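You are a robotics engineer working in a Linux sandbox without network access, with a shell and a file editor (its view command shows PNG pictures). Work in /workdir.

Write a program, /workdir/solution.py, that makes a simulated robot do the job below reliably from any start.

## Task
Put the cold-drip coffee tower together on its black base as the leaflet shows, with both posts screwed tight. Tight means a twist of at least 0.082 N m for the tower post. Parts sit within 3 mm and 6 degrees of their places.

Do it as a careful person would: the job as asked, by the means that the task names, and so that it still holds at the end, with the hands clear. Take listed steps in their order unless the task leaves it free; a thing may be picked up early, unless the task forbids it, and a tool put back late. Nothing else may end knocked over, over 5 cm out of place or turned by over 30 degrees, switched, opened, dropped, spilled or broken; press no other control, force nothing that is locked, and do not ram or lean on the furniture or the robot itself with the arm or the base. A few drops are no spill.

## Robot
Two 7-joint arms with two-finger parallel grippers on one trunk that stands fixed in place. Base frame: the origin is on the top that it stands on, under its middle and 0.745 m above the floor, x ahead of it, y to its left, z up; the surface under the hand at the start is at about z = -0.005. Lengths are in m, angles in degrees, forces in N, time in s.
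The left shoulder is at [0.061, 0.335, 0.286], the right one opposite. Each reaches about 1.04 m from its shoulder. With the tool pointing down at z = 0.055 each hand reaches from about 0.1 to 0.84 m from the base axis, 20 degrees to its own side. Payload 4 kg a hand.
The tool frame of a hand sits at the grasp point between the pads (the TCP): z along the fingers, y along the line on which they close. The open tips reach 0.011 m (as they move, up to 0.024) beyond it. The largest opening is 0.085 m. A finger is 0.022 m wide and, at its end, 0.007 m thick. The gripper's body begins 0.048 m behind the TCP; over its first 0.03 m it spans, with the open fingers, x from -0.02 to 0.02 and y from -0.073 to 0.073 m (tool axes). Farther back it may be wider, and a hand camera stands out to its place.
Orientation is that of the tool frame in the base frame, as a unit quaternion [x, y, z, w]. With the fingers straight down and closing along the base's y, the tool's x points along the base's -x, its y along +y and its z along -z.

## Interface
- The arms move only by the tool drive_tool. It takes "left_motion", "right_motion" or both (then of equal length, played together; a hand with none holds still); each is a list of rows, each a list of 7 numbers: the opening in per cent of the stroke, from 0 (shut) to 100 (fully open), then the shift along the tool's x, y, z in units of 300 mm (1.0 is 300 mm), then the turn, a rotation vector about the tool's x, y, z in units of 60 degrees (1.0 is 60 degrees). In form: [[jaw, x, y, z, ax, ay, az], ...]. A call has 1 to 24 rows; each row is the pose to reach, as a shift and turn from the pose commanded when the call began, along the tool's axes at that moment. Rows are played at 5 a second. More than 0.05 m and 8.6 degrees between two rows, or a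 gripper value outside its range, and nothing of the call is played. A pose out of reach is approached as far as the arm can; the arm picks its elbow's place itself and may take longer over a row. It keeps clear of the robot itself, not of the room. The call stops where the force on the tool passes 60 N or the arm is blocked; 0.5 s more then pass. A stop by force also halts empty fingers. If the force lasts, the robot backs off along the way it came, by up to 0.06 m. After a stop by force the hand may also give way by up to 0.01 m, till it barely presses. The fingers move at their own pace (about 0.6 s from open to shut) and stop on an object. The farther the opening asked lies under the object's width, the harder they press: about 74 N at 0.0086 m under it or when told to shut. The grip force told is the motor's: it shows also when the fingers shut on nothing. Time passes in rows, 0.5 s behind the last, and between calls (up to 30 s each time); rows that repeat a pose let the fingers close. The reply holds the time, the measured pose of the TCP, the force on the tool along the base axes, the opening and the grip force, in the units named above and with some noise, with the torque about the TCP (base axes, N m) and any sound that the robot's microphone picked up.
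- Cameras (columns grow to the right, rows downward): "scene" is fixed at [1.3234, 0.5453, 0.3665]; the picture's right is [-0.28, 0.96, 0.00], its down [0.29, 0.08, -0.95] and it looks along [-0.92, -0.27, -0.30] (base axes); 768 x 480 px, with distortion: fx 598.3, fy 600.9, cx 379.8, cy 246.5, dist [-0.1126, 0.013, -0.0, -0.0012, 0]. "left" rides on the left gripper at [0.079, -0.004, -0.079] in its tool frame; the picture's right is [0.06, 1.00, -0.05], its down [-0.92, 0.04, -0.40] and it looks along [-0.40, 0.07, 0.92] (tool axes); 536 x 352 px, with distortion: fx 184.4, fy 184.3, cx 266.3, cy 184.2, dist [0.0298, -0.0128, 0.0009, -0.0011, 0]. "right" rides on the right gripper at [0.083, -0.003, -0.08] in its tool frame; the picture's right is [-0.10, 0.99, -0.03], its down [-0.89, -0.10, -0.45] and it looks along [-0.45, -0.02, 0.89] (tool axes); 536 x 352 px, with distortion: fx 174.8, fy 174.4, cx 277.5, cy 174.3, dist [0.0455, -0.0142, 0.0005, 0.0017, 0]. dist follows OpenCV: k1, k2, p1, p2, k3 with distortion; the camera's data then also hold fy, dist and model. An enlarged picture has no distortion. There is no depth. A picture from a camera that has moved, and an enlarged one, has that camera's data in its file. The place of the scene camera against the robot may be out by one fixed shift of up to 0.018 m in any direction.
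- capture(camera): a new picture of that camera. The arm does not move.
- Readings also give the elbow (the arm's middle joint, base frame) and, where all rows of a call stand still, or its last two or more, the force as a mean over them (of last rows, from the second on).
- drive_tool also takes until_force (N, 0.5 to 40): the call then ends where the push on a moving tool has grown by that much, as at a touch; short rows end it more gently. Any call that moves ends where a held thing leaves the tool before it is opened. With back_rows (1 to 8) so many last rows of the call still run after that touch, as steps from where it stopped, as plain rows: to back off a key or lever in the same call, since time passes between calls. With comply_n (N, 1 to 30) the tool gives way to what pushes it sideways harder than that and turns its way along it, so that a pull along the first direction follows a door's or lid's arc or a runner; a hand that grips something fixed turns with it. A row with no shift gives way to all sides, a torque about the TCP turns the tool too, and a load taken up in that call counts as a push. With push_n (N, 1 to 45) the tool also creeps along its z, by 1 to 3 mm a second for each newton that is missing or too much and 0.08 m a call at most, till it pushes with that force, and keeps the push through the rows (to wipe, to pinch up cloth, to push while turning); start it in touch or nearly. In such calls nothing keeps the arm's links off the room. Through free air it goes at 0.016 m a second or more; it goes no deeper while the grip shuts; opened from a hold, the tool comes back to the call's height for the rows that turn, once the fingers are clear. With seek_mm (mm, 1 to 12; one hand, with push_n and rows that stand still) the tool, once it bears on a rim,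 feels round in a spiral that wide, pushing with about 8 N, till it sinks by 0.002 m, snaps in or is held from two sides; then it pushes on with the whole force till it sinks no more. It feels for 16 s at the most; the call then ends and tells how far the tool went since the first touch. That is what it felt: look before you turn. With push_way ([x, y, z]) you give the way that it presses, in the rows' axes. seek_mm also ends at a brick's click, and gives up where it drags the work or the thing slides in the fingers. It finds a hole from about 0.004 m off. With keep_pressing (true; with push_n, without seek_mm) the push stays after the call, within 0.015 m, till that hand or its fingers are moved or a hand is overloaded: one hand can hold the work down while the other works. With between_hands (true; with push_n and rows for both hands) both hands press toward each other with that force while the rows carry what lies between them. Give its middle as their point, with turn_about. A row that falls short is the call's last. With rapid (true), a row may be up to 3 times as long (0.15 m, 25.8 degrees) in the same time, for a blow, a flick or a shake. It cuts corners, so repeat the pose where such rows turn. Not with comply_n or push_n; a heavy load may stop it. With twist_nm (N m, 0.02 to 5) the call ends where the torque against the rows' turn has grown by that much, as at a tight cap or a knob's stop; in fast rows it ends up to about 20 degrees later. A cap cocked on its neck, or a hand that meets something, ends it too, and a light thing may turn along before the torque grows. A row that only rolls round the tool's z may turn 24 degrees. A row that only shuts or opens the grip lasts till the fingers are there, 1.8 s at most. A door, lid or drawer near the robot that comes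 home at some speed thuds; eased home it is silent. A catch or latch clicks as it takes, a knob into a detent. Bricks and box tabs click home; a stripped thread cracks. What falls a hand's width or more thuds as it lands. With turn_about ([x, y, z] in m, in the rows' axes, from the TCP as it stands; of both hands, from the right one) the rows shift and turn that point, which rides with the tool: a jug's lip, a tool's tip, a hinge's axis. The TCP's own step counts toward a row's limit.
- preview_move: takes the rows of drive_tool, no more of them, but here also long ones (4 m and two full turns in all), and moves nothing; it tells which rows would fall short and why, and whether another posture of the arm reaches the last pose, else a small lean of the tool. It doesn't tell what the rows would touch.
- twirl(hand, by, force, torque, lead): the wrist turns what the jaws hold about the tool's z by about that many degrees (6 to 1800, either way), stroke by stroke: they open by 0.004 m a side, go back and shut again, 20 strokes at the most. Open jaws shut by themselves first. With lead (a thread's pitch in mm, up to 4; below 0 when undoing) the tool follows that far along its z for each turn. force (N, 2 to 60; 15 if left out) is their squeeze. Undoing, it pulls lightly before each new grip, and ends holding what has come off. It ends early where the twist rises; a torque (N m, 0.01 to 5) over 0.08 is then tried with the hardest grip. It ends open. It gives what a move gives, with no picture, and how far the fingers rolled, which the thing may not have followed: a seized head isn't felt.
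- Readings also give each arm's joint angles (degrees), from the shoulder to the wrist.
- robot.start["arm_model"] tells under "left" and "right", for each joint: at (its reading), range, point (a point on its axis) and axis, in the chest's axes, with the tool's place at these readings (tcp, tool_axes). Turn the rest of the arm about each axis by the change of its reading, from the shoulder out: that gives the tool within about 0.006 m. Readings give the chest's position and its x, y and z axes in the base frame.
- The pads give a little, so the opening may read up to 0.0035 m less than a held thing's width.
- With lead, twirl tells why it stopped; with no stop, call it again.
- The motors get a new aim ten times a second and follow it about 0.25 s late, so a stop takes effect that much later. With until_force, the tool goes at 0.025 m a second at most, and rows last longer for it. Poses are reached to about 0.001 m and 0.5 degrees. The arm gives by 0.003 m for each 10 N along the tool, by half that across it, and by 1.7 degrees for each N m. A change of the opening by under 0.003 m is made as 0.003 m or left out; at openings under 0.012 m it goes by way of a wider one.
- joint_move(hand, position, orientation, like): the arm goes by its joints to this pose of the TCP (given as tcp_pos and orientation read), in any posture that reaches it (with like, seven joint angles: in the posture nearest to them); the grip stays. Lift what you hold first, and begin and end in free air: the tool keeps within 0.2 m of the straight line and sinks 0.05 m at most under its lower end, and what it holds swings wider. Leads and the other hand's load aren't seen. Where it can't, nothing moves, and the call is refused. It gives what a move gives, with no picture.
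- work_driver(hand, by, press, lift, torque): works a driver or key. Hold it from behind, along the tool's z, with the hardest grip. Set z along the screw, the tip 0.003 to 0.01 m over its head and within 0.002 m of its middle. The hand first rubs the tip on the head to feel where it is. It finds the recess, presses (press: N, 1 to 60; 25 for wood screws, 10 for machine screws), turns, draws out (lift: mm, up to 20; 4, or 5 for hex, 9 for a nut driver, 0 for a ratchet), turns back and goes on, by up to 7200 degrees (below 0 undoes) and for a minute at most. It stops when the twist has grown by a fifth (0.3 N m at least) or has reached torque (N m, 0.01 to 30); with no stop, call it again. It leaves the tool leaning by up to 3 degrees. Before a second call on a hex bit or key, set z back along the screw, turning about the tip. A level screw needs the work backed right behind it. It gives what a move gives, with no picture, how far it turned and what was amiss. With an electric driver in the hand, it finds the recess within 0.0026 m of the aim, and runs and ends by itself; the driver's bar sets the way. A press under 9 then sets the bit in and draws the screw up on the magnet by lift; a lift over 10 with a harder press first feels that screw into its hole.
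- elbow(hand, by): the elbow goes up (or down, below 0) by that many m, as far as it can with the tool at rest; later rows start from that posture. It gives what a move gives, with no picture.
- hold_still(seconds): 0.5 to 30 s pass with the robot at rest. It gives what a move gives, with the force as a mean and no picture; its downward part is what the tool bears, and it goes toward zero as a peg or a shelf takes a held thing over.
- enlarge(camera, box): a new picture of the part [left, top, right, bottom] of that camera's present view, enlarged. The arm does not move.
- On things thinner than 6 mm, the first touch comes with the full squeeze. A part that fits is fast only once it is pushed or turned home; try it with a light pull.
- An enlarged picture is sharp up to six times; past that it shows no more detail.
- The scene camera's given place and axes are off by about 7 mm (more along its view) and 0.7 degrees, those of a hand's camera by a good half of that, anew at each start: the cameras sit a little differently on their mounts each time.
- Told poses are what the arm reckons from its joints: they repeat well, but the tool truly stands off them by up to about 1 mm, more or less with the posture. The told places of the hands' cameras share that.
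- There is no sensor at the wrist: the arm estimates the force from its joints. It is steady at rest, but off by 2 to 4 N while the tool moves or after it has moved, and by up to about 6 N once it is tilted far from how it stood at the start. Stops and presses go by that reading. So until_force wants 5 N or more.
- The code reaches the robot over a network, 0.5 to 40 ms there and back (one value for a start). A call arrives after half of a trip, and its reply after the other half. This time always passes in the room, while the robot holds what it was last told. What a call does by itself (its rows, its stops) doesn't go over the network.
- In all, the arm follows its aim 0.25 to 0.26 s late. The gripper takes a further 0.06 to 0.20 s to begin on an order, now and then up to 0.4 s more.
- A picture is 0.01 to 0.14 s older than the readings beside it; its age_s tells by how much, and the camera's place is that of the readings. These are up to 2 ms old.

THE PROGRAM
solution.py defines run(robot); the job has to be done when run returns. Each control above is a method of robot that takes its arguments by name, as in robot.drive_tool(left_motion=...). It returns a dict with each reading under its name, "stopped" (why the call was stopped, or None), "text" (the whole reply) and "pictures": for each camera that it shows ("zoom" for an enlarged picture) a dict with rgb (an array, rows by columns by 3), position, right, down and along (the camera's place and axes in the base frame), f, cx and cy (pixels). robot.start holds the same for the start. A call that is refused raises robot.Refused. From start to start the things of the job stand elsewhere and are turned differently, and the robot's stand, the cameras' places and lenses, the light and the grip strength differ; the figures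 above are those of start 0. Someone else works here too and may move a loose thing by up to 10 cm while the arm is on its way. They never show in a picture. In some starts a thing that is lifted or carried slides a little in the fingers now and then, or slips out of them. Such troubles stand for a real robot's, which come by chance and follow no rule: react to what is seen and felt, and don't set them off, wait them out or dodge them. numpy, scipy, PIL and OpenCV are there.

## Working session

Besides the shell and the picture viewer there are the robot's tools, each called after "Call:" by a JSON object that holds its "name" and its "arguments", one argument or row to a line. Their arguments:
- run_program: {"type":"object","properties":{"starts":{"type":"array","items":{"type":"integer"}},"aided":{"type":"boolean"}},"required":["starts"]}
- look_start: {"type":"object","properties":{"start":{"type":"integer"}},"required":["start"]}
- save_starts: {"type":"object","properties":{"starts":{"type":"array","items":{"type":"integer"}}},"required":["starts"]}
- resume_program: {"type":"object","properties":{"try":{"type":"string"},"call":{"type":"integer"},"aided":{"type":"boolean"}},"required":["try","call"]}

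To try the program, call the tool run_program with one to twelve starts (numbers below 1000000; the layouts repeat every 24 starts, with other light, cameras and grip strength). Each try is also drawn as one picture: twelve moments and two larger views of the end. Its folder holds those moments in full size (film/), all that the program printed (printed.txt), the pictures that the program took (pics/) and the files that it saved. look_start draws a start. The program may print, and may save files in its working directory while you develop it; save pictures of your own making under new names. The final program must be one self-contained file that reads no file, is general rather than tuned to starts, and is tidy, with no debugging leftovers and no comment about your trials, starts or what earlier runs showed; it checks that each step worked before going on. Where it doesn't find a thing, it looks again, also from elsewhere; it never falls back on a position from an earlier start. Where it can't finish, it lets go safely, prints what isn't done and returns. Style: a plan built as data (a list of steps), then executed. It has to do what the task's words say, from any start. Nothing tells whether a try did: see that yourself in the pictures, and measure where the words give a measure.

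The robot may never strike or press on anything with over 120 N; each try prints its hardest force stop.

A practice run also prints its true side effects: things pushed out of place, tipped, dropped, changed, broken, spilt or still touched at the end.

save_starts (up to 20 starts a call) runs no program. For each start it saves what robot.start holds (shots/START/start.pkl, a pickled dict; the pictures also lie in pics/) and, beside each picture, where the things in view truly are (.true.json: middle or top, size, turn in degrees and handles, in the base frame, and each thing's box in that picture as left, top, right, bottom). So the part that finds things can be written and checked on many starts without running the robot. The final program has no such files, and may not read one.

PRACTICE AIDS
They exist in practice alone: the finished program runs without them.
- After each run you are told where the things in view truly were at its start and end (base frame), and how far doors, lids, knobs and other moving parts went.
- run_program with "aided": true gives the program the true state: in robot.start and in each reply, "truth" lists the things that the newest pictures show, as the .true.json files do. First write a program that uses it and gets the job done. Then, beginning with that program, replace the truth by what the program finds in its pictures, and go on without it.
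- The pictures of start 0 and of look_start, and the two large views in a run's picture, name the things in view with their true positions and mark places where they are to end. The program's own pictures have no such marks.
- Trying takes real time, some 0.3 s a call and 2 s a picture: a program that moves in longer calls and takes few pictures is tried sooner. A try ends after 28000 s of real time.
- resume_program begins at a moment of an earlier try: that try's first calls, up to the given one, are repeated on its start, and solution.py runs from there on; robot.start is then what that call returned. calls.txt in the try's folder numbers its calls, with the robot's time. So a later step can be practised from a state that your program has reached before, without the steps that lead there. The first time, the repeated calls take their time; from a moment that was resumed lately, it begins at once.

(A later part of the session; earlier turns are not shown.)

```bash
cd /workdir && cat src/40_arms.py src/50_routes.py
```

```text
# ----------------------------------------------------------------- cameras

class Camera:
    """One of the robot's cameras; fix corrects its told pose."""

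    def __init__(self, rig, name):
        self.rig, self.name, self.lens = rig, name, rig.robot.start["pictures"][name]
        self.arm = rig.arms.get(name)
        self.mount = (inv(self.arm.tool) if self.arm else np.eye(4)) @ told_pose(self.lens)
        self.size = np.array(self.lens["rgb"].shape[1::-1])
        self.fix = np.eye(4)
        self.doubt = [3] * 3 + [0.4] * 3 if self.arm else [12] * 3 + [0.7] * 3

    @property
    def pose(self):
        return (self.arm.tool if self.arm else np.eye(4)) @ self.mount @ self.fix

    def pixels(self, points, view=None):
        """Where points fall in the plain picture, with its distortion."""
        seen = within(self.pose if view is None else view, points)
        flat = seen[:, :2] / np.maximum(seen[:, 2:], norm(seen[:, :2])[:, None] / 2)
        square, lens = dot(flat, flat)[:, None], self.lens
        bend = 1 + lens["dist"][0] * square + lens["dist"][1] * square ** 2
        return flat * bend * (lens["f"], lens["fy"]) + (lens["cx"], lens["cy"])

    def covers(self, points, view=None):
        pixels = self.pixels(points, view)
        return ((pixels > 0) & (pixels < self.size)).all(1)

    def _enlarge(self, middle, zoom):
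        half = self.size / (2 * np.clip(zoom, 1.02, 6))
        middle = np.clip(middle, half, self.size - half)
        box = [int(round(v)) for v in np.r_[middle - half, middle + half]]
        shot = self.rig.robot.enlarge(camera=self.name, box=box)["pictures"]["zoom"]
        if self.arm:
            self.arm.tool = told_pose(shot) @ inv(self.mount)
        return shot

    def blockers(self):
        spheres = np.vstack(COLUMNS + [arm.spheres() for arm in self.rig.arms.values()])
        return spheres[norm(spheres[:, :3] - self.pose[:3, 3]) > spheres[:, 3] + 15 * MM]

    def first_picture(self):
        """The picture from the start, freed of its distortion."""
        lens = self.lens
        bent, plain = (np.array([(lens["f"], 0, lens["cx"]), (0, fy, lens["cy"]), (0, 0, 1)])
                       for fy in (lens["fy"], lens["f"]))
        rgb = cv2.undistort(lens["rgb"], bent, np.array(lens["dist"]), None, plain)
        return Picture(self, dict(lens, rgb=rgb), self.blockers())

    def close_up(self, points, margin=8 * MM):
        """An enlarged picture of the points and a margin round them."""
        pixels = self.pixels((points + np.r_[np.eye(3), -np.eye(3)][:, None] * margin).reshape(-1, 3))
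        low, high = np.clip([pixels.min(0), pixels.max(0)], 0, self.size)
        return Picture(self, self._enlarge((low + high) / 2, min(self.size / (high - low + 1))), self.blockers())

    def mosaic(self, points, tiles=3):
        """One picture put together from the enlarged tiles that hold the points."""
        cells = (self.pixels(points[self.covers(points)]) / self.size * tiles).astype(int)
        cells, counts = np.unique(cells, axis=0, return_counts=True)
        shots = [self._enlarge((cell + 0.5) * self.size / tiles, 0.92 * tiles)
                 for cell in cells[counts > 0.015 * counts.sum()]] or [self._enlarge(self.size / 2, 1)]
        f = max(shot["f"] for shot in shots)
        spans = np.array([(np.array([(0, 0), shot["rgb"].shape[1::-1]]) - (shot["cx"], shot["cy"])) * f / shot["f"]
                          for shot in shots])
        low = spans[:, 0].min(0)
        size = [int(v) for v in spans[:, 1].max(0) - low]
        total = np.zeros(size[::-1] + [4], np.float32)
        for shot, span in zip(shots, spans):
            inner = np.pad(np.ones(np.subtract(shot["rgb"].shape[:2], 2), np.uint8), 1)
            fade = cv2.distanceTransform(inner, cv2.DIST_L1, 3)[..., None]
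            total += cv2.warpAffine(np.dstack([shot["rgb"] * fade, fade]),
                                    np.c_[np.eye(2) * f / shot["f"], span[0] - low], size)
        rgb = np.round(total[..., :3] / np.maximum(total[..., 3:], 1e-3)).astype(np.uint8)
        covered = ndimage.minimum_filter(total[..., 3] > 0, 11, mode="constant")
        return Picture(self, dict(shots[0], f=f, cx=-low[0], cy=-low[1], rgb=rgb, covered=covered), self.blockers())


# -------------------------------------------------------------------- arms

STROKE = 85 * MM
LEAST_MOVE = np.r_[[1.1 * MM] * 3, [0.55 * DEG] * 3]
UPPER_ARM, FOREARM, HAND = 0.4208, 0.3143, 0.3095


def chain(start, end, radius, count):
    """Spheres (x, y, z, radius) along a line."""
    centres = np.moveaxis(np.linspace(start, end, count), 0, -2)
    return np.concatenate([centres, np.full(centres.shape[:-1] + (1,), radius)], -1)


def carried(poses, spheres):
    """Spheres given in the pose or poses, in the outer frame."""
    centres = apply(poses, spheres[:, :3])
    return np.concatenate([centres, np.broadcast_to(spheres[:, 3:], centres.shape[:-1] + (1,))], -1)


COLUMNS = [chain((0, 0, 0), (0, 0, 0.1), 0.058, 4), chain((0, 0, 0.15), (-0.08, 0, 0.9), 0.035, 16),
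           chain((0.06, 0.33, 0), (0.06, 0.33, 0.29), 0.055, 8),
           chain((0.06, -0.33, 0), (0.06, -0.33, 0.29), 0.055, 8)]


def finger_tip(width):
    """How far the tips stand beyond the TCP at this opening; the fingers swing on links."""
    return np.sqrt((57 * MM) ** 2 - (width / 2 - 5.5 * MM) ** 2) - 32.4 * MM


def finger_spheres(width):
    gap, tip = width / MM / 2, finger_tip(width) / MM
    side = np.vstack([chain((x, gap + 3.5, tip - 3.5), (x, gap + 3.5, tip - 34), 3.5, 7) for x in (-7.5, -2.5, 2.5, 7.5)]
                     + [chain((x, gap + 10, tip - 10), (x, gap + 10, tip - 38), 3.5, 6) for x in (-6, 0, 6)])
    return np.vstack([side, side * (1, -1, 1, 1)]) * MM


def body_spheres(width, lens):
    """The hand behind its fingers; lens is its camera's pose in the tool frame."""
    gap, tip = width / MM / 2, finger_tip(width) / MM
    camera = lens[:3, 3] / MM - 21 * lens[:3, 2]
    rim = np.arange(18, 180, 36) * DEG
    side = np.vstack(
        [chain((x, gap + 16, tip - 47), (x, gap + 26, tip - 51), 7, 2) for x in (-7, 7)]
        + [chain((x, gap + 27, tip - 58), (x, 56 + 0.22 * gap, -66 - 0.52 * gap), 7, 4) for x in (-6, 6)]
        + [chain((0.65 * x, gap + 8, tip - 44), (x, 13, -80), 7, 6) for x in (-12.5, 0, 12.5)]
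        + [chain((-5, y, -59), (5, y, -59), 10, 2) for y in (5, 15)]
        + [chain((x, 12, -155), (x, 34, -155), 14, 2) for x in (48, 66)]
        + [chain((x, 12, -93), (x, 12, -117), 8, 3) for x in (-37, -48)]
        + [chain((0, 8, -80), (0, 27, -87), 16, 2), chain((-48, 0, -93), (-48, 0, -117), 8, 3),
           np.c_[28 * np.cos(rim), 28 * np.sin(rim), np.full(5, -113), np.full(5, 11)]])
    middle = [chain((0, 0, -140), (0, 0, -220), 40, 4), chain((0, 0, -260), (0, 0, -310), 52, 3),
              chain((40, 0, -124), camera, 7, 5), np.r_[camera, 20]]
    return np.vstack([side, side * (1, -1, 1, 1)] + middle) * MM


class Arm:
    """One arm: its newest readings, its kinematics and its plain moves."""

    def __init__(self, rig, name):
        self.rig, self.name = rig, name
        start = rig.robot.start
        model = start["arm_model"][name]
        self.shoulder = np.add(start["chest position"], np.multiply(model["point"][0], (1, 1, 0)))
        self.sense = -np.sign(model["axis"][0][2])
        side = np.sign(self.shoulder[1])
        self.home = shift(0.27, 0.62 * side, 0.4) @ turn("z", -120 * side) @ turn("y", 180)
        self.read(start)
        self.aim, self.opening, self.held = self.tool, min(self.width, STROKE), None

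    def read(self, reply):
        axes = Rotation.from_quat(reply[self.name + "_orientation"]).as_matrix()
        self.tool = pose(axes, reply[self.name + "_tcp_pos"])
        self.joints = np.array(reply[self.name + "_joint angles"])
        self.elbow = np.array(reply[self.name + "_elbow"])
        self.width = reply[self.name + "_grip_width"]
        self.force = np.array(reply.get(self.name + "_mean force", reply[self.name + "_wrist_force"]))

    @property
    def camera(self):
        return self.rig.cameras[self.name]

    @property
    def load(self):
        """The held thing, where it is now."""
        return self.held.at(self.tool @ self.held.pose)

    def posture(self, tools):
        """Joint angles with the elbow up, the elbow's place, and how many degrees are to spare."""
        wrist = tools[..., :3, 3] - HAND * tools[..., :3, 2] - self.shoulder
        heading, out = np.arctan2(wrist[..., 1], wrist[..., 0]) / DEG, norm(wrist[..., :2])
        fold = np.clip((dot(wrist, wrist) - UPPER_ARM ** 2 - FOREARM ** 2) / (2 * UPPER_ARM * FOREARM), -1, 1)
        bend = np.arccos(fold) / DEG
        lean = (np.arctan2(out, wrist[..., 2])
                - np.arctan2(FOREARM * np.sin(bend * DEG), UPPER_ARM + FOREARM * fold)) / DEG
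        hand = turn("y", -lean - bend) @ turn("z", -heading) @ tools @ turn("z", 180)
        way = np.where(hand[..., 0, 2] < 0, -1, 1)
        swivel = np.arctan2(way * hand[..., 1, 2], way * hand[..., 0, 2]) / DEG
        nod = way * np.arccos(np.clip(hand[..., 2, 2], -1, 1)) / DEG
        roll = np.arctan2(way * hand[..., 2, 1], -way * hand[..., 2, 0]) / DEG
        joints = np.stack([-self.sense * heading, lean, 0 * lean, bend, self.sense * swivel, nod, self.sense * roll], -1)
        spare = np.min([bend - 22, 141 - bend, 112 - abs(nod), 165 - abs(roll), 115 - abs(heading),
                        (out - 0.17) * 200], axis=0)
        elbow = self.shoulder + UPPER_ARM * (turn("z", heading) @ turn("y", lean))[..., :3, 2]
        return joints, elbow, spare

    def forward(self, joints):
        """The tool's poses for such joint angles as posture gives."""
        heading, lean, _, bend, swivel, nod, roll = np.moveaxis(joints, -1, 0)
        return (shift(*self.shoulder) @ turn("z", -self.sense * heading) @ turn("y", lean) @ shift(z=UPPER_ARM)
                @ turn("y", bend) @ shift(z=FOREARM) @ turn("z", self.sense * swivel) @ turn("y", nod)
                @ shift(z=HAND) @ turn("z", self.sense * roll + 180))

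    def spheres(self, tools=None, width=None, held=None):
        """Spheres that fill the arm and what it holds, as it stands or at other poses."""
        tools, elbows = (self.tool, self.elbow) if tools is None else (tools, self.posture(tools)[1])
        width = self.width if width is None else width
        hand = [finger_spheres(width), body_spheres(width, self.camera.mount @ self.camera.fix)]
        if held:
            hand.append(np.pad(held.skin(), ((0, 0), (0, 1))))
        wrists = tools[..., :3, 3] - HAND * tools[..., :3, 2]
        return np.concatenate([carried(tools, np.vstack(hand)), chain(wrists, elbows, 0.05, 7),
                               chain(elbows, (elbows + self.shoulder) / 2, 0.055, 4)], -2)

    def follow(self, poses, **options):
        """Go through the poses, one for each row; returns whether a touch has ended the move.

        Rows count from the commanded pose, which is not told; aim is an estimate of it.
        """
        jaw = float(np.clip(100 * self.opening / STROKE, 0, 100))
        units = np.r_[[0.3] * 3, [60 * DEG] * 3]
        for batch in np.array_split(poses, (len(poses) + 21) // 22):
            rows = [[jaw] + (step_between(np.eye(4), inv(self.aim) @ p) / units).tolist() for p in batch]
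            stopped = self.rig.call("drive_tool", **{self.name + "_motion": rows}, **options)["stopped"]
            short = not stopped and "push_n" not in options and self.falls_short(batch[-1])
            lag = np.clip(0.6 * step_between(self.tool, batch[-1]), -LEAST_MOVE / 3, LEAST_MOVE / 3)
            self.aim = self.tool if stopped else nudged(self.tool, lag)
            if self.held and self.width < self.opening + 2 * MM:
                self.held = None
                raise Trouble("it has slipped out of the fingers")
            if short:
                raise Trouble("the arm does not reach there")
            if stopped and "until_force" not in options:
                raise Trouble(f"the move was {stopped}")
            if stopped:
                return True
        return False

    def falls_short(self, target):
        """Whether the tool stays far from the target, even after a moment to catch up."""
        if norm(self.tool[:3, 3] - target[:3, 3]) > 15 * MM:
            self.rig.call("hold_still", seconds=1)
        return norm(self.tool[:3, 3] - target[:3, 3]) > 15 * MM

    def drive(self, target, stride=30 * MM, **options):
        """Go straight to a pose."""
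        return self.follow(line(self.aim, target, stride), **options)

    def ease(self, target):
        """Go slowly to a pose through what should be free air."""
        if self.drive(target, 5 * MM, until_force=9):
            raise Trouble("something is in the way")

    def lift(self, height):
        self.drive(shift(z=height) @ self.tool, 10 * MM)

    def settle(self, target, point, tolerance, twist):
        """Bring a point of the tool frame over where the target has it, and the heading within twist.

        The arm leaves out very short moves, so it steps aside and comes back.
        """
        self.ease(target)
        for tries in range(30):
            off = step_between(self.tool @ shift(*point), target @ shift(*point))
            excess = np.abs(off) / (tolerance, tolerance, MM, 0.5 * DEG, 0.5 * DEG, twist * DEG)
            if excess.max() < 1 + tries / 12:
                note("   settled", tries, np.round(off / ([MM] * 3 + [DEG] * 3), 2))
                return
            worst = excess == excess.max()
            goal = nudged(self.tool, off * worst)
            aside = nudged(goal, 2.2 * LEAST_MOVE * np.sign(off) * worst)
            self.follow([aside, aside, goal])
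        raise Trouble("the hand does not settle")

    def grip(self, opening):
        self.opening = opening
        self.follow([self.aim])

    def raise_elbow(self):
        """Bring the elbow back up to where posture has it, for it strays as the arm moves."""
        off = self.posture(self.tool)[1] - self.elbow
        if norm(off) > 70 * MM:
            with contextlib.suppress(Trouble):
                self.rig.call("elbow", hand=self.name, by=float(abs(off[2]) + 10 * MM))
            self.aim = self.tool
            note("   elbow", np.round(off / MM), np.round((self.posture(self.tool)[1] - self.elbow) / MM))

    def swing(self, tool):
        """Go to a pose by the joints, ending with the elbow up."""
        orientation = Rotation.from_matrix(tool[:3, :3]).as_quat().tolist()
        self.rig.call("joint_move", hand=self.name, position=tool[:3, 3].tolist(),
                      orientation=orientation, like=self.posture(tool)[0].tolist())
        self.aim = self.tool

    def twirl(self, **options):
        """Turn what the fingers hold; returns how far they rolled and whether the torque was reached."""
        reply = self.rig.call("twirl", hand=self.name, **options)
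        self.aim, self.opening = self.tool, self.width
        note("  twirl", reply.get("fingers rolled"), reply["stopped"], reply.get("heard"))
        return reply.get("fingers rolled", 0), "torque asked" in (reply["stopped"] or "")


class Rig:
    """The robot with its arms and cameras."""

    def __init__(self, robot):
        self.robot = robot
        self.arms = {name: Arm(self, name) for name in ("left", "right")}
        self.cameras = {name: Camera(self, name) for name in ("left", "right", "scene")}

    def other(self, arm):
        return self.arms["left" if arm.name == "right" else "right"]

    def call(self, control, **arguments):
        try:
            reply = getattr(self.robot, control)(**arguments)
        except self.robot.Refused as refusal:
            raise Trouble(f"{control} was refused: {refusal}") from None
        for arm in self.arms.values():
            arm.read(reply)
        return reply


# ------------------------------------------------------------------ routes

FAR = 30 * MM


class Lump:
    """An obstacle made of spheres."""

    def __init__(self, spheres):
        self.centres, self.radii = spheres[:, :3], spheres[:, 3]
        self.bounds = (self.centres - spheres[:, 3:]).min(0), (self.centres + spheres[:, 3:]).max(0)

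    def distance(self, points):
        return (cdist(points, self.centres) - self.radii).min(1)


def trunk_lumps(other, elbow):
    """The trunk, and the other arm up to its elbow with the room that the robot keeps round it."""
    return [Lump(spheres) for spheres in COLUMNS + [chain(other.shoulder, elbow, 0.088, 10)]]


def robot_lumps(arm):
    """The parts of the robot that this arm has to keep off."""
    other = arm.rig.other(arm)
    wrist = other.tool[:3, 3] - HAND * other.tool[:3, 2]
    hand = carried(other.tool, np.vstack([chain((0, 0, -0.04), (0, 0, -HAND), 0.075, 6), (0.06, 0, -0.12, 0.06)]))
    return trunk_lumps(other, other.elbow) + [Lump(hand), Lump(chain(wrist, other.elbow, 0.06, 7))]


def clearance(spheres, obstacles, floor):
    """The least gap, up to FAR, between each set of spheres and the obstacles or the floor."""
    flat = spheres.reshape(-1, 4)
    centres, reach = flat[:, :3], flat[:, 3:] + FAR
    bottom = flat[:, 2] - flat[:, 3]
    gap = np.minimum(bottom - floor, FAR)
    for obstacle in obstacles:
        low, high = obstacle.bounds
        near = np.flatnonzero(bottom < high[2] + FAR)
        near = near[np.abs(flat[near, 0] - (low[0] + high[0]) / 2) < (high[0] - low[0]) / 2 + reach[near, 0]]
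        near = near[(np.abs(centres[near] - (low + high) / 2) < (high - low) / 2 + reach[near]).all(1)]
        if len(near):
            gap[near] = np.minimum(gap[near], obstacle.distance(centres[near]) - flat[near, 3])
    return gap.reshape(spheres.shape[:-1]).min(-1)


def sweep(arm, stations, stride):
    """Tool poses along straight lines in the joints through the stations."""
    joints = np.vstack([np.linspace(a, b, 40) for a, b in zip(stations, stations[1:])])
    tools = arm.forward(joints)
    turns = norm((tools[1:, :3, :3] - tools[:-1, :3, :3]).reshape(-1, 9)) / np.sqrt(2)
    done = np.r_[0, np.cumsum(np.maximum(norm(np.diff(tools[:, :3, 3], axis=0)), 0.29 * turns))]
    marks = np.linspace(0, done[-1], int(done[-1] / stride) + 2)
    return arm.forward(np.stack([np.interp(marks, done, column) for column in joints.T], -1))


def route(arm, goal, obstacles, floor, cruise):
    """Rows of tool poses, if any, that lead up, across (over the cruise level, if possible) and down to the goal."""
    obstacles = obstacles + robot_lumps(arm)
    width = arm.width if arm.held else arm.opening

    def gaps(tools, level):
        return clearance(arm.spheres(tools, width, arm.held), obstacles, level)

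    def heights(end, level, margin):
        """The poses straight over one end that can be reached from it and have that margin."""
        tools = shift(z=np.arange(0, 0.4, 0.01)) @ end
        gap, spare = gaps(tools, floor), arm.posture(tools)[2]
        least = np.clip(np.maximum.accumulate(gap) - MM, -MM if end is goal else -FAR, MM)
        tools = tools[np.cumprod((gap >= least) & (spare >= min(spare[0] - 1, -3))) > 0]
        tools = np.concatenate([tools[:-1:3], tools[-1:]])
        return tools[gaps(tools, level) > margin]

    detours = np.random.default_rng(0).normal(size=(25, 7)) * (16, 10, 0, 22, 15, 18, 35)
    detours[0] = 0
    for level, margin in ((cruise, 20 * MM), (floor, 20 * MM), (floor, 9 * MM)):
        options = []
        for a, b in itertools.product(heights(arm.tool, level, margin), heights(goal, level, margin)):
            first, last = arm.posture(a)[0], arm.posture(b)[0]
            options += [(a[2, 3] + b[2, 3] + 0.004 * norm(detour), a, b, [first, (first + last) / 2 + detour, last])
                        for detour in detours]
        for _, a, b, stations in sorted(options, key=lambda option: option[0])[:900]:
            tools = sweep(arm, stations, 14 * MM)
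            spare = arm.posture(tools)[2]
            if spare.min() >= min(spare[0], spare[-1], 0) - 1 and gaps(tools[::4], level).min() > margin \
                    and gaps(tools, level).min() > margin:
                across = sweep(arm, stations, (28 if arm.held else 40) * MM)
                return [np.concatenate([line(arm.aim, a, 30 * MM), across]), line(b, goal, 25 * MM)]
    return []


def vantages(arm, point, distance):
    """Tool poses from which the hand's camera looks at the point from that distance."""
    sights = np.concatenate([[turn("y", 180)]] + [turn("z", np.arange(0, 360, 30)) @ turn("y", 180 - tilt)
                                                  for tilt in (12, 24, 36, 48)])
    from_lens = turn("y", 12) @ shift(*-arm.camera.mount[:3, 3])
    rolls = shift(z=-distance) @ turn("z", np.arange(0, 360, 15)) @ from_lens
    return (shift(*point) @ sights[:, None] @ rolls).reshape(-1, 4, 4)


def nearest_free(arm, tools, wanted, obstacles, floor):
    """Of the poses that the arm can take with room to spare, the one turned most nearly as wanted."""
    tools = tools[arm.posture(tools)[2] > 6]
    tools = tools[np.argsort(norm((tools - wanted)[:, :3, :3].reshape(-1, 9)))]
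    for batch in np.array_split(tools, len(tools) // 40 + 1) if len(tools) else ():
        free = clearance(arm.spheres(batch, held=arm.held), obstacles + robot_lumps(arm), floor) > 22 * MM
        if free.any():
            return batch[free][0]
    return None
```

```bash
cd /workdir && cat src/30_vision.py; cat tmp/mk.py tmp/dev_main.py tmp/drops.py tmp/t2.py tmp/stock.py tmp/ed.py
```

```text
# ------------------------------------------------------------------ vision

def told_pose(data):
    return pose(np.c_[data["right"], data["down"], data["along"]], data["position"])


class Picture:
    """An undistorted picture; blockers are the robot's spheres (x, y, z, radius)."""

    def __init__(self, camera, data, blockers):
        self.camera, self.told, self.blockers = camera, told_pose(data), blockers
        self.f, self.centre = data["f"], np.array([data["cx"], data["cy"]])
        self.rgb = data["rgb"]
        self.size = np.array(self.rgb.shape[1::-1])
        self.covered = data.get("covered", np.ones(self.rgb.shape[:2], bool))
        self.nudge = np.eye(4)
        self._tones = None

    @property
    def pose(self):
        return self.told @ self.camera.fix @ self.nudge

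    @property
    def eye(self):
        return self.pose[:3, 3]

    @property
    def tones(self):
        """The picture, smoothed and with its shadows lifted."""
        if self._tones is None:
            self._tones = cv2.GaussianBlur(20 * np.sqrt(self.rgb.astype(np.float32) + 12), (0, 0), 0.7)
        return self._tones

    def pixels(self, points):
        seen = within(self.pose, points)
        return seen[..., :2] / np.maximum(seen[..., 2:], 1e-3) * self.f + self.centre

    def shows(self, points, others=()):
        """Which points lie in the picture, hidden neither by the robot nor by others."""
        eye, pixels = self.eye, self.pixels(points)
        shown = ((pixels > 3) & (pixels < self.size - 4)).all(1)
        shown[shown] = self.covered[tuple(pixels[shown, ::-1].astype(int).T)]
        if shown.any():
            sight, centres = points[shown] - eye, self.blockers[:, :3] - eye
            along = unit(sight) @ centres.T
            nearest = np.clip(along, 0, norm(sight)[:, None])
            apart = dot(centres, centres) - 2 * along * nearest + nearest ** 2
            shown[shown] = (apart > (self.blockers[:, 3] + 1.5 * MM) ** 2).all(1)
        for other in others:
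            shown[shown] = ~other.hides(points[shown], eye)
        return shown

    def sample(self, image, pixels):
        flat = pixels.reshape(len(pixels), -1, 2).astype(np.float32)
        values = cv2.remap(image, flat, None, cv2.INTER_LINEAR, borderMode=cv2.BORDER_REPLICATE)
        return values.reshape(pixels.shape[:-1] + (-1,))

    def open_view(self, screens):
        """Which pixels show neither the robot nor one of the screens."""
        free = self.covered.astype(np.uint8)
        depths = within(self.pose, self.blockers[:, :3])[:, 2]
        for pixel, radius, depth in zip(self.pixels(self.blockers[:, :3]), self.blockers[:, 3], depths):
            if depth > 1.5 * radius:
                cv2.circle(free, pixel.astype(int).tolist(), int(self.f * (radius + MM) / depth), 0, -1)
        for thing in screens:
            cv2.fillConvexPoly(free, cv2.convexHull(self.pixels(thing.skin()).astype(np.int32)), 0)
        return free

    def grain(self, blur, known, screens):
        """Edges that no known thing explains, blurred, as complex numbers of twice their normal's angle."""
        smooth = cv2.GaussianBlur(self.tones, (0, 0), 0.7)
        slope = cv2.Scharr(smooth, -1, 1, 0) / 32 + 1j * cv2.Scharr(smooth, -1, 0, 1) / 32
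        field = (slope ** 2).mean(2)
        view = self.open_view(screens)
        free = view.copy()
        for thing in known:
            points, tangents, _ = thing.outline(self.eye, 3000)
            dashes = self.pixels(points[:, None] + tangents[:, None] * [[-MM], [MM]])
            cv2.polylines(free, list(np.round(dashes[self.shows(points)]).astype(np.int32)), False, 0, 4)
        field *= free / (np.abs(field) + 2.5 ** 2)
        parts = cv2.GaussianBlur(np.dstack([field.real, field.imag]), (0, 0), blur)
        return parts.view(np.complex64)[..., 0] * view


Trace = namedtuple("Trace", "picture points weight normals pixels across depth offsets strength")


class Fit(namedtuple("Fit", "thing score seen traces")):
    """score is the share of the visible outline that lies on edges, seen the number of whole outlines visible."""

    @property
    def quality(self):
        """About 1 where the thing truly is."""
        return self.score / (0.53 if self.thing.shape.clear else 0.68)


def trace(thing, picture, reach, others, most):
    """Look for edges to both sides of the thing's outline, up to reach away."""
    points, tangents, weight = thing.outline(picture.eye, most)
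    weight = weight / weight.sum()
    shown = picture.shows(points, others) & (norm(np.cross(tangents, unit(points - picture.eye))) > 0.15)
    if shown.sum() < 8:
        return None
    points, tangents, weight = points[shown], tangents[shown], weight[shown]
    pixels = picture.pixels(points)
    along = picture.pixels(points + MM * tangents) - pixels
    across = unit(along)[:, ::-1] * (1, -1)
    normals = unit(np.cross(tangents, points - picture.eye))
    depth = MM / dot(picture.pixels(points + MM * normals) - pixels, across)
    normals, depth = normals * np.sign(depth)[:, None], np.abs(depth)
    span = int(reach / np.median(depth)) + 3
    steps = np.arange(-span, span + 1)
    along = unit(along) * np.clip(0.7 * norm(along), 1.2, 3.0)[:, None]
    grid = (pixels[:, None, None] + steps[:, None, None] * across[:, None, None]
            + np.linspace(-1, 1, 5)[:, None] * along[:, None, None])
    tones = picture.sample(picture.tones, grid).mean(2)
    slope = np.sqrt(((tones[:, 2:] - tones[:, :-2]) ** 2).mean(2)) / 2
    before, here, after = slope[:, :-2], slope[:, 1:-1], slope[:, 2:]
    strength = here ** 2 / (here ** 2 + 1.6 ** 2) * (0.7 + 0.3 * here / (here + 8))
    strength *= (here > before) & (here >= after)
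    offsets = steps[2:-2] + (after - before) / np.maximum(2 * (2 * here - before - after), 1e-6)
    best = np.argsort(-strength, axis=1)[:, :int(np.clip(reach / MM + 1, 3, 8))]
    strength, offsets = (np.take_along_axis(a, best, 1) for a in (strength, offsets))
    offsets = np.where(strength > 0, offsets, 0) * depth[:, None]
    return Trace(picture, points, weight, normals, pixels, across, depth, offsets, strength)


def levers(normals, arms):
    """How far edges move along their normals for a shift and for a turn."""
    return np.c_[normals, np.cross(arms, normals)]


def match(traces, pivot, slack, doubt, starts, lean):
    """The step about pivot, in units of slack, that lays the traces on edges.

    slack is a 6 x 6 matrix whose columns are the expected steps, lean is the
    step already made, and each picture may be out by about doubt.
    """
    blocks = []
    for k, t in enumerate(traces):
        own = np.zeros((len(t.points), 2 * len(traces)))
        own[:, 2 * k:2 * k + 2] = t.across * doubt
        blocks.append(np.c_[levers(t.normals, t.points - pivot) @ slack, own])
    effect = np.vstack(blocks)
    weight, depth = (np.concatenate([getattr(t, name) for t in traces]) for name in ("weight", "depth"))
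    count = min(t.offsets.shape[1] for t in traces)
    offsets, strength = (np.vstack([getattr(t, name)[:, :count] for t in traces]).T.astype(np.float32)
                         for name in ("offsets", "strength"))
    fine = np.hypot(0.2 * MM, 0.6 * depth)
    lean = np.r_[lean, np.zeros(2 * len(traces))]
    steps = np.random.default_rng(0).normal(size=(25 * starts, len(lean)))
    steps[0], steps[:, 6:] = 0, 0

    def agreement(width):
        miss = offsets - (steps @ effect.T).astype(np.float32)[:, None]
        return strength * np.exp(np.maximum(-0.5 * (miss / width.astype(np.float32)) ** 2, -30))

    def ranked(width):
        merit = agreement(width).max(1) @ weight / weight.sum()
        return np.argsort(0.002 * dot(steps + lean, steps + lean) - merit)

    wide = np.clip(0.3 * np.sqrt((effect ** 2).sum(1).mean()), 0.5 * MM, 2.5 * MM) if starts > 1 else 0.4 * MM
    steps = steps[np.r_[0, ranked(np.hypot(fine, wide))[:starts - 1]]]
    for extra in np.r_[np.geomspace(max(wide, doubt), 0.15 * MM, 8), 0, 0, 0]:
        width = np.hypot(fine, extra)
        share = agreement(width) ** 2
        share /= share.sum(1, keepdims=True) + 0.02
        share *= (30 * weight / np.hypot(fine, extra / 2) ** 2).astype(np.float32)
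        stiff = (effect.T * share.sum(1)[:, None]) @ effect + np.eye(len(lean))
        steps = np.linalg.solve(stiff, ((share * offsets).sum(1) @ effect - lean)[..., None])[..., 0]
    steps = steps[ranked(fine)[:1]]
    share = agreement(1.4 * fine)[0]
    cuts = np.cumsum([len(t.points) for t in traces])[:-1]
    found = np.split(np.take_along_axis(offsets, share.argmax(0)[None], 0)[0], cuts)
    return steps[0, :6], [t._replace(offsets=o, strength=s)
                          for t, o, s in zip(traces, found, np.split(share.max(0), cuts))]


def fit(thing, pictures, shifts, turns, frame=None, others=(), doubt=0.3 * MM, starts=10, most=300):
    """Fit the thing's pose to the pictures.

    shifts (mm) and turns (degrees) tell by how much it may be off, along and
    about the axes of frame.
    """
    frame = pose(at=thing.middle) if frame is None else frame
    slack = np.kron(np.eye(2), frame[:3, :3]) * np.r_[np.multiply(shifts, MM), np.multiply(turns, DEG)]
    arm = norm(thing.middle - frame[:3, 3]) + thing.extent
    reach = 2 * np.hypot(max(shifts) * MM, 0.7 * arm * max(turns) * DEG) + 2 * doubt + MM
    lean, traces = np.zeros(6), []
    for reach, starts in ((min(reach, 25 * MM), starts), (2 * MM + 2 * doubt, 1)):
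        traces = [t for t in (trace(thing, p, reach, others, most) for p in pictures) if t]
        if not traces:
            return Fit(thing, 0.0, 0.0, [])
        step, traces = match(traces, frame[:3, 3], slack, doubt, starts, lean)
        traces = [t._replace(points=within(thing.pose, t.points) / thing.scale) for t in traces]
        moved = nudged(frame, slack @ step)
        thing, frame, lean = thing.at(moved @ inv(frame) @ thing.pose), moved, lean + step
    seen = sum(t.weight.sum() for t in traces)
    return Fit(thing, sum(t.weight @ t.strength for t in traces) / seen, seen, traces)


def adjust(fits, anchors):
    """Refine the cameras' mounts, the things' poses and their common scale together.

    anchors are fits of the fingers, which tie each camera to its hand.
    """
    things = [f.thing for f in fits]
    pictures = list(dict.fromkeys(t.picture for f in fits for t in f.traces))
    cameras = list(dict.fromkeys(t.picture.camera for f in fits + anchors for t in f.traces))
    columns = {item: np.arange(6 * k, 6 * k + 6) for k, item in enumerate(things + pictures + cameras)}
    size = 6 * len(columns) + 1
    for width in (10, 3, 1, 0.5, 0.3, 0.3):
        stiff, pull = np.zeros((size, size)), np.zeros(size)
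        stiff[-1, -1] = 0.04 ** -2
        priors = [(t, np.zeros(6), [20] * 3 + [10] * 3) for t in things]
        priors += [(t, step_between(aligned(t.pose, UP), t.pose), [20, 20, 20, 0.02, 0.02, 10])
                   for t in things if t.kind == "base"]
        priors += [(p, step_between(np.eye(4), p.nudge), [0.5] * 3 + [0.06] * 3) for p in pictures]
        priors += [(c, step_between(np.eye(4), c.fix), c.doubt) for c in cameras]
        for item, off, spread in priors:
            firm = (np.multiply(spread, [MM] * 3 + [DEG] * 3)) ** -2.0
            if item in pictures:
                firm /= 1 + firm @ off ** 2 / 12
            stiff[columns[item], columns[item]] += firm
            pull[columns[item]] -= firm * off
        for k, f in enumerate(fits + anchors):
            for t in (t for t in f.traces if t.strength.mean() > 0.7 * f.score):
                view, points = t.picture.pose, apply(f.thing.pose, t.points * f.thing.scale)
                miss = t.offsets - dot(t.picture.pixels(points) - t.pixels, t.across) * t.depth
                arms = points - f.thing.pose[:3, 3]
                own = -levers(t.normals @ view[:3, :3], within(view, points))
                effect, where = own, columns[t.picture.camera]
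                if k < len(fits):
                    effect = np.c_[effect, levers(t.normals, arms), own, dot(t.normals, arms)]
                    where = np.r_[where, columns[f.thing], columns[t.picture], size - 1]
                weight = 30 * t.weight * t.strength / (1 + (miss / (width * MM)) ** 2)
                weight /= (0.2 * MM) ** 2 + (0.6 * t.depth) ** 2
                stiff[np.ix_(where, where)] += (effect.T * weight) @ effect
                pull[where] += (effect.T * weight) @ miss
        step = np.linalg.solve(stiff, pull)
        for thing in things:
            thing.pose, thing.scale = nudged(thing.pose, step[columns[thing]]), thing.scale * (1 + step[-1])
        for picture in pictures:
            picture.nudge = picture.nudge @ nudged(np.eye(4), step[columns[picture]])
        for camera in cameras:
            camera.fix = camera.fix @ nudged(np.eye(4), step[columns[camera]])


def colour(found):
    """The logarithm of a fitted thing's median colour."""
    colours = []
    for t in found.traces:
        middle = t.picture.pixels(found.thing.middle)
        spots = middle + (t.pixels - middle) * np.array([0.3, 0.55, 0.75, 0.88])[:, None, None]
        colours.append(np.median(t.picture.sample(t.picture.rgb, spots), axis=(0, 1)))
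    return np.log(np.median(colours, axis=0) + 4)


def grains(pictures, middle, blur, known=(), screens=()):
    """The unexplained edges of each picture, blurred by that length at the middle."""
    return {p: p.grain(max(1.5, blur * p.f / norm(p.eye - middle)), known, screens) for p in pictures}


def bustle(edges, points, screens):
    """How thick the unexplained edges lie round each point in most views; straight lines count less."""
    views = []
    for picture, grain in edges.items():
        grain = grain * np.abs(grain) * picture.open_view(screens)
        layers = np.dstack([grain != 0, np.abs(grain), grain.real, grain.imag])
        layers = cv2.GaussianBlur(layers, (0, 0), 12 * MM * picture.f / np.percentile(norm(picture.eye - points), 30))
        share, total, real, imag = picture.sample(layers, picture.pixels(points)[None])[0].T
        thick = (total - 0.6 * np.hypot(real, imag)) / (share + 0.1)
        views.append(np.ma.masked_where((share < 0.3) | ~picture.shows(points), thick))
    views = np.ma.stack(views)
    return np.ma.median(views, axis=0).filled(0) * np.minimum(views.count(0) / 3, 1) ** 2


def search(things, edges, patches, pitch, count):
    """Slide each thing level over square patches; return the count best places.

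    things stand at x = y = 0, edges are from grains, and patches are (x, y, half width).
    """
    found = []
    for x, y, half in patches:
        ticks = np.arange(-half - pitch / 2, half + pitch, pitch)
        slides = np.stack(np.meshgrid(ticks, ticks, [0.0], indexing="ij"), -1).reshape(-1, 3)
        probes = np.array([x, y, things[0].middle[2]]) + slides[::len(ticks) + 3]
        views = [p for p in edges if p.shows(probes).mean() > 0.25]
        for thing in things:
            thing = thing.at(shift(x, y) @ thing.pose)
            total, seen = np.zeros(len(slides)), np.full(len(slides), 0.7)
            for picture in views:
                points, tangents, weight = thing.outline(picture.eye, 48)
                along = unit(picture.pixels(points + MM * tangents) - picture.pixels(points))
                wanted = -(along[:, 0] - 1j * along[:, 1]) ** 2 * weight / weight.sum()
                view = picture.pose
                a, b, c = (within(view, points).T.astype(np.float32)[:, None]
                           + (slides @ view[:3, :3]).T.astype(np.float32)[..., None])
                c = np.float32(picture.f) / np.maximum(c, 0.01)
                columns = np.clip(a * c + np.float32(picture.centre[0] + 0.5), 0, picture.size[0] - 1)
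                rows = np.clip(b * c + np.float32(picture.centre[1] + 0.5), 0, picture.size[1] - 1)
                values = edges[picture].take(rows.astype(int) * picture.size[0] + columns.astype(int))
                total += (values @ wanted.astype(np.complex64)).real
                seen += (values != 0) @ weight / weight.sum()
            merit = (total / seen).reshape(len(ticks), -1)
            peaks = merit == ndimage.maximum_filter(merit, 3, mode="constant", cval=np.inf)
            found += [(merit.flat[k], thing, slides[k]) for k in np.flatnonzero(peaks & (merit > 0.02))]
    best = []
    for _, thing, slide in sorted(found, key=lambda item: -item[0]):
        thing = thing.at(shift(*slide) @ thing.pose)
        if all(norm(thing.middle - other.middle) > 12 * MM or angle(thing.axis, other.axis) > 40
               for other in best):
            best.append(thing)
            if len(best) == count:
                break
    return best


"""python tmp/mk.py [until=STEP] [run=NNN_startS step=STEP] [final]"""
import sys,glob,pickle,zlib,base64,numpy as np
o=dict(a.split('=') if '=' in a else (a,1) for a in sys.argv[1:])
src=''.join(open(f).read() for f in sorted(glob.glob('/workdir/src/[0-9]*.py')))
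if 'final' in o:
    import re
    open('/workdir/solution.py','w').write(re.sub(r'(?m)^ *note\(.*\n','',src)); sys.exit()
ck=None
if 'run' in o:
    f=open(glob.glob('/workdir/runs/%s/rec.pkl'%o['run'])[0],'rb')
    while 1:
        r=pickle.load(f)
        if r[0]=='start': st=r[1]
        if r[0]=='state' and r[1]==o['step']: break
    for p in st['pictures'].values(): p['rgb']=np.zeros_like(p['rgb'])
    ck=base64.b64encode(zlib.compress(pickle.dumps((st,r[2])))).decode(); print('resume at call',r[2]['call'])
extra=open(o['extra']).read() if 'extra' in o else ''
open('/workdir/solution.py','w').write(src+'\nCKPT=%r\nUNTIL=%r\n'%(ck,o.get('until'))+extra+open('/workdir/tmp/dev_main.py').read())


# ===== development harness =====
import pickle as _pk, time as _tm, base64 as _b64, traceback as _tb, zlib as _zl
np.set_printoptions(precision=2, suppress=True, linewidth=200)
_S = dict(n=0, t=0.0, log=None, rec=None, pics={}, t0=_tm.time(), on=False, bench=None, tag='')
def note(*a):
    print('[%d %.0fs %.0fr]' % (_S['n'], _S['t'], _tm.time() - _S['t0']), *[('%.2f' % x if isinstance(x, (float, np.floating)) else x) for x in a], file=_S['log'], flush=True)
def _th(t): return ('G', [_th(x) for x in t.things], t.pose) if isinstance(t, Group) else (t.kind, t.pose.copy(), t.scale)
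def _put(*a): _pk.dump(a, _S['rec']); _S['rec'].flush()
def _pid(p):
    if not hasattr(p, '_id'):
        p._id = len(_S['pics']); _S['pics'][p._id] = 1
        _put('pic', p._id, dict(camera=p.camera.name, told=p.told, f=p.f, centre=p.centre, png=cv2.imencode('.png', p.rgb)[1].tobytes(), covered=np.packbits(p.covered), blockers=p.blockers, mount=p.camera.mount, call=_S['n']))
    return p._id, p.camera.fix.copy(), p.nudge.copy()
_fit = fit
def fit(thing, pictures, shifts, turns, frame=None, others=(), doubt=0.3 * MM, starts=10, most=300):
    f = _fit(thing, pictures, shifts, turns, frame, others, doubt, starts, most)
    if _S['on']:
        import sys
        who = sys._getframe(1).f_code.co_name
        k = 1
        while who in ('<genexpr>', '<listcomp>', 'best_of'): k += 1; who = sys._getframe(k).f_code.co_name
        _put('fit', dict(call=_S['n'], who=who, step=_S['tag'], thing=_th(thing), pics=[_pid(p) for p in pictures], shifts=shifts, turns=turns, frame=frame, others=[_th(o) for o in others], doubt=doubt, starts=starts, most=most, out=_th(f.thing), score=f.score, seen=f.seen))
    return f
def _state(b):
    return dict(call=_S['n'], fixed=[_th(t) for t in b.fixed], loose=[_th(t) for t in b.loose], built={k: _th(t) for k, t in b.built.items()},
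                more={k: v for k, v in vars(b).items() if k in ('floor', 'mat_colour', 'clutter')},
                fix={k: c.fix for k, c in b.rig.cameras.items()}, opening={k: a.opening for k, a in b.rig.arms.items()})
_study = Bench.study
def _study2(self, pictures, fingers):
    _put('survey', [_pid(p) for p in pictures], [_pid(p) for p in fingers], _th(self.base))
    _study(self, pictures, fingers)
Bench.study = _study2
_stock = Bench.take_stock
def _stock2(self, pictures, hints):
    _put('stock', dict(_state(self), pics=[_pid(p) for p in pictures], hints=[_th(h) for h in hints], truth=_truth()))
    _S['on'] = False
    try: _stock(self, pictures, hints)
    finally: _S['on'] = True
    for t in _truth():
        k = _NAMES.get(t['name']); own = [o for o in self.loose + list(self.built.values()) if o.kind == k]
        o = min(own, key=lambda o: norm(o.middle - t['centre']), default=None)
        tilt = min(t['tilt'], 180 - t['tilt']) if k in TWO_SIDED else t['tilt']
        if k and (o is None or norm(o.middle - t['centre']) > 4 * MM or abs(angle(o.axis, UP) - tilt) > 6): note('WRONG', k, t['centre'], t['tilt'], o and (np.round(o.middle / MM), round(angle(o.axis, UP))))
_NAMES={'cork pad':'cork pad','coffee tamper':'tamper','small carafe':'carafe','funnel top':'funnel','dark tower shelf':'dark shelf','pale tower shelf':'pale shelf','brewing cup':'cup','filter basket':'basket','water spreader':'spreader','post knob':'knob','drip valve':'valve','water flask':'flask','flask lid':'lid','tower post':'post'}
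_TR = []
def _truth():
    out = []
    for n, things in _TR[::-1]:
        if n < _S.get('rev', 0): break
        for t in things:
            if 'centre' in t and not any(o['name'] == t['name'] and norm(np.subtract(o['centre'], t['centre'])) < 0.004 for o in out): out.append(t)
    return out
_review = Bench.review
def _review2(self, *a):
    _S['rev'] = _S['n'] + 1; _review(self, *a)
Bench.review = _review2
Bench.take_stock = _stock2
_survey = Bench.survey
def _survey2(b):
    _S['bench'] = b
    if CKPT is None or _S['on']:
        _survey(b)
    else:
        d = _S['ck']
        b.fixed = [Thing(*t) for t in d['fixed']]; b.loose = [Thing(*t) for t in d['loose']]; b.built = {k: Thing(*t) for k, t in d['built'].items()}
        b.base = b.fixed[0]; vars(b).update(d['more'])
        for k, c in b.rig.cameras.items(): c.fix = d['fix'][k]
        for k, a in b.rig.arms.items(): a.opening = d['opening'][k]
        b.rig.call('hold_still', seconds=0.5)
        for a in b.rig.arms.values(): a.aim = a.tool
    _S['on'] = True
    note('scale', b.base.scale / MM * 100)
Bench.survey = _survey2
_carry = Builder.carry_out
class _Done(BaseException): pass
def _carry2(self, step):
    tag = step.name if step.action == 'put' else 'tighten ' + step.name
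    if CKPT is not None and not _S['tag'] and tag != _S['ck']['step']: return self.done.append(step)
    _S['tag'] = tag; _put('state', tag, dict(_state(self.bench), step=tag))
    if tag == UNTIL: raise _Done()
    return _carry(self, step)
Builder.carry_out = _carry2
class _Robot:
    def __init__(s, r, start): s.r, s.start, s.Refused = r, start, r.Refused
    def __getattr__(s, name):
        def call(**k):
            out = getattr(s.r, name)(**k); _S['n'] += 1; _S['t'] = out.get('t', _S['t'])
            if name == 'enlarge' and out.get('truth'):
                tr = out['truth']; _TR.append((_S['n'], tr['things'] if isinstance(tr, dict) else tr))
            if name != 'enlarge':
                print('[%d]' % _S['n'], name, {a: (len(b), np.round(np.multiply(b[-1], [0.85, 300, 300, 300, 60, 60, 60]), 2).tolist()) if a.endswith('motion') else b for a, b in k.items()}, '\n   ', out['text'].replace('\n', ' | '), file=_S['txt'], flush=True)
            return out
        return call
_run = run
def run(robot):
    _S.update(log=open('log.txt', 'w'), txt=open('replies.txt', 'w'), rec=open('rec.pkl', 'wb'), t0=_tm.time())
    start = robot.start
    if CKPT is not None:
        start, _S['ck'] = _pk.loads(_zl.decompress(_b64.b64decode(CKPT))); _S['n'] = _S['ck']['call']
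    _put('start', start)
    try: _run(_Robot(robot, start))
    except _Done: pass
    except Exception:
        note(_tb.format_exc()); print(_S['tag'], _tb.format_exc().splitlines()[-1])
    print('calls %d sim %.0fs real %.0fs' % (_S['n'], _S['t'], _tm.time() - _S['t0']))
# ===== practice: let go of parts in mid-carry, to exercise the recovery =====
P_DROP = 0.55
_D = dict(left=None, rng=None, used=set())
_pick = Builder.pick
def _pick2(self, choice):
    if _D['rng'] is None: _D['rng'] = np.random.default_rng()
    _D['left'] = None
    if _S['tag'] not in _D['used']:
        _D['used'].add(_S['tag'])
        p = P_DROP.get(choice.thing.kind, 0) if isinstance(P_DROP, dict) else P_DROP
        if _D['rng'].random() < p * (0.6 if choice.thing.kind in ('post', 'knob') else 1): _D['left'] = _D['rng'].uniform(3, 38)
    _pick(self, choice)
Builder.pick = _pick2
_follow = Arm.follow
def _follow2(self, poses, **options):
    if not self.held or _D['left'] is None or options:
        return _follow(self, poses, **options)
    if _D['left'] >= len(poses):
        _D['left'] -= len(poses) + 2.5
        return _follow(self, poses)
    k = int(max(0, _D['left'])); _D['left'] = None
    if k > 19:
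        _follow(self, poses[:k - 19]); poses = poses[k - 19:]; k = 19
    units = np.r_[[0.3] * 3, [60 * DEG] * 3]
    rows = [[float(100 * (self.opening if i < k else self.width + 3 * MM) / STROKE)] + (step_between(np.eye(4), inv(self.aim) @ p) / units).tolist() for i, p in enumerate(poses[:k + 3])]
    note('DROP', self.held.kind, np.round(self.held.at(poses[k] @ self.held.pose).middle / MM), 'base', np.round(_S['bench'].base.middle / MM))
    self.rig.call('drive_tool', **{self.name + '_motion': rows})
    self.aim, self.held = self.tool, None
    self.grip(self.opening + 13 * MM)
    raise Trouble('it has slipped out of the fingers (practice)')
Arm.follow = _follow2
_carry0 = Builder.carry_out
def _carry1(self, step):
    if self.attempt >= 5:
        gone = {step.name}
        for s in list(PLAN):
            if s.name in gone or gone & set(s.guides): gone.add(s.name); PLAN.remove(s)
        return note('GIVEN UP', gone)
    _carry0(self, step); note('DONE', step.action, step.name)
Builder.carry_out = _carry1
from stock import *
import lib
def redo(run,k):
    L=[]; lib.note=lambda *a:L.append(a); t0=time.time(); B,P=restock(run,k); out=[]; first=[i for i,a in enumerate(L) if a[0]=='   clue']
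    for a in L[first[0]:] if first else []:
        if a[0]=='found': out.append('FOUND %s %.2f %s %.0f'%a[1:])
        if a[0]=='   clue' and len(out)<4: out.append('%s %.1f'%a[1:])
    print(run,k,'%.0fs'%(time.time()-t0),*out,[a for a in L if a[0]=='DISPLACED'],dict(B.missing()),flush=True)
if __name__=='__main__':
  for run,k in eval(sys.argv[1]): redo(run,k)
from rec import *
import lib
class RR:
    class Refused(Exception): pass
    def __init__(s,st): s.start=st
def put(a,T): a.tool=a.aim=T; a.elbow=a.posture(T)[1]
def load(R,d):
    B=Bench(Rig(RR(R.start))); B.fixed=[Thing(*t) for t in d['fixed']]; B.loose=[Thing(*t) for t in d['loose']]; B.built={k:Thing(*t) for k,t in d['built'].items()}
    B.base=B.fixed[0]; vars(B).update(d['more'])
    for k,c in B.rig.cameras.items(): c.fix=d['fix'][k]
    for a in B.rig.arms.values(): put(a,a.home)
    return B
def restock(run,k):
    R=Rec(run); d=R.stocks[k]; B=load(R,d); cams={}; P=[R.pic(r,cams) for r in d['pics']]
    B.take_stock(P,[Thing(*h) for h in d['hints']]); return B,P
def reply(R,n):
    txt=open(R.dir+'/replies.txt').read().split('\n[%d] '%n)[1].split('\n')[1]; rep={}
    for item in txt.split(' | '):
        if ': ' in item:
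            k,v=item.strip().split(': ',1)
            try: rep[k]=eval(v)
            except: rep[k]=v
    return rep
def crops(R,k,at,size=200,scale=0.6,things=()):
    cams={}; ims=[]
    for p in [R.pic(r,cams) for r in R.stocks[k]['pics']]:
        if p.shows(np.array([at])).all(): ims.append(draw(p,things,crop=Thing('base',shift(*at),scale*MM),size=size))
    return ims
def sub(path,*pairs):
    p='/workdir/src/'+path if not path.startswith('/') else path
    import glob
    p=glob.glob(p+'*')[0]; s=open(p).read()
    for a,b in zip(pairs[::2],pairs[1::2]):
        if isinstance(a,tuple):
            assert s.count(a[0])==1,(a[0],s.count(a[0])); i=s.index(a[0]); j=s.index(a[1],i+len(a[0])) if a[1] else len(s); s=s[:i]+b+s[j:]
        else:
            assert s.count(a)==1,(a,s.count(a)); s=s.replace(a,b)
    open(p,'w').write(s)
```

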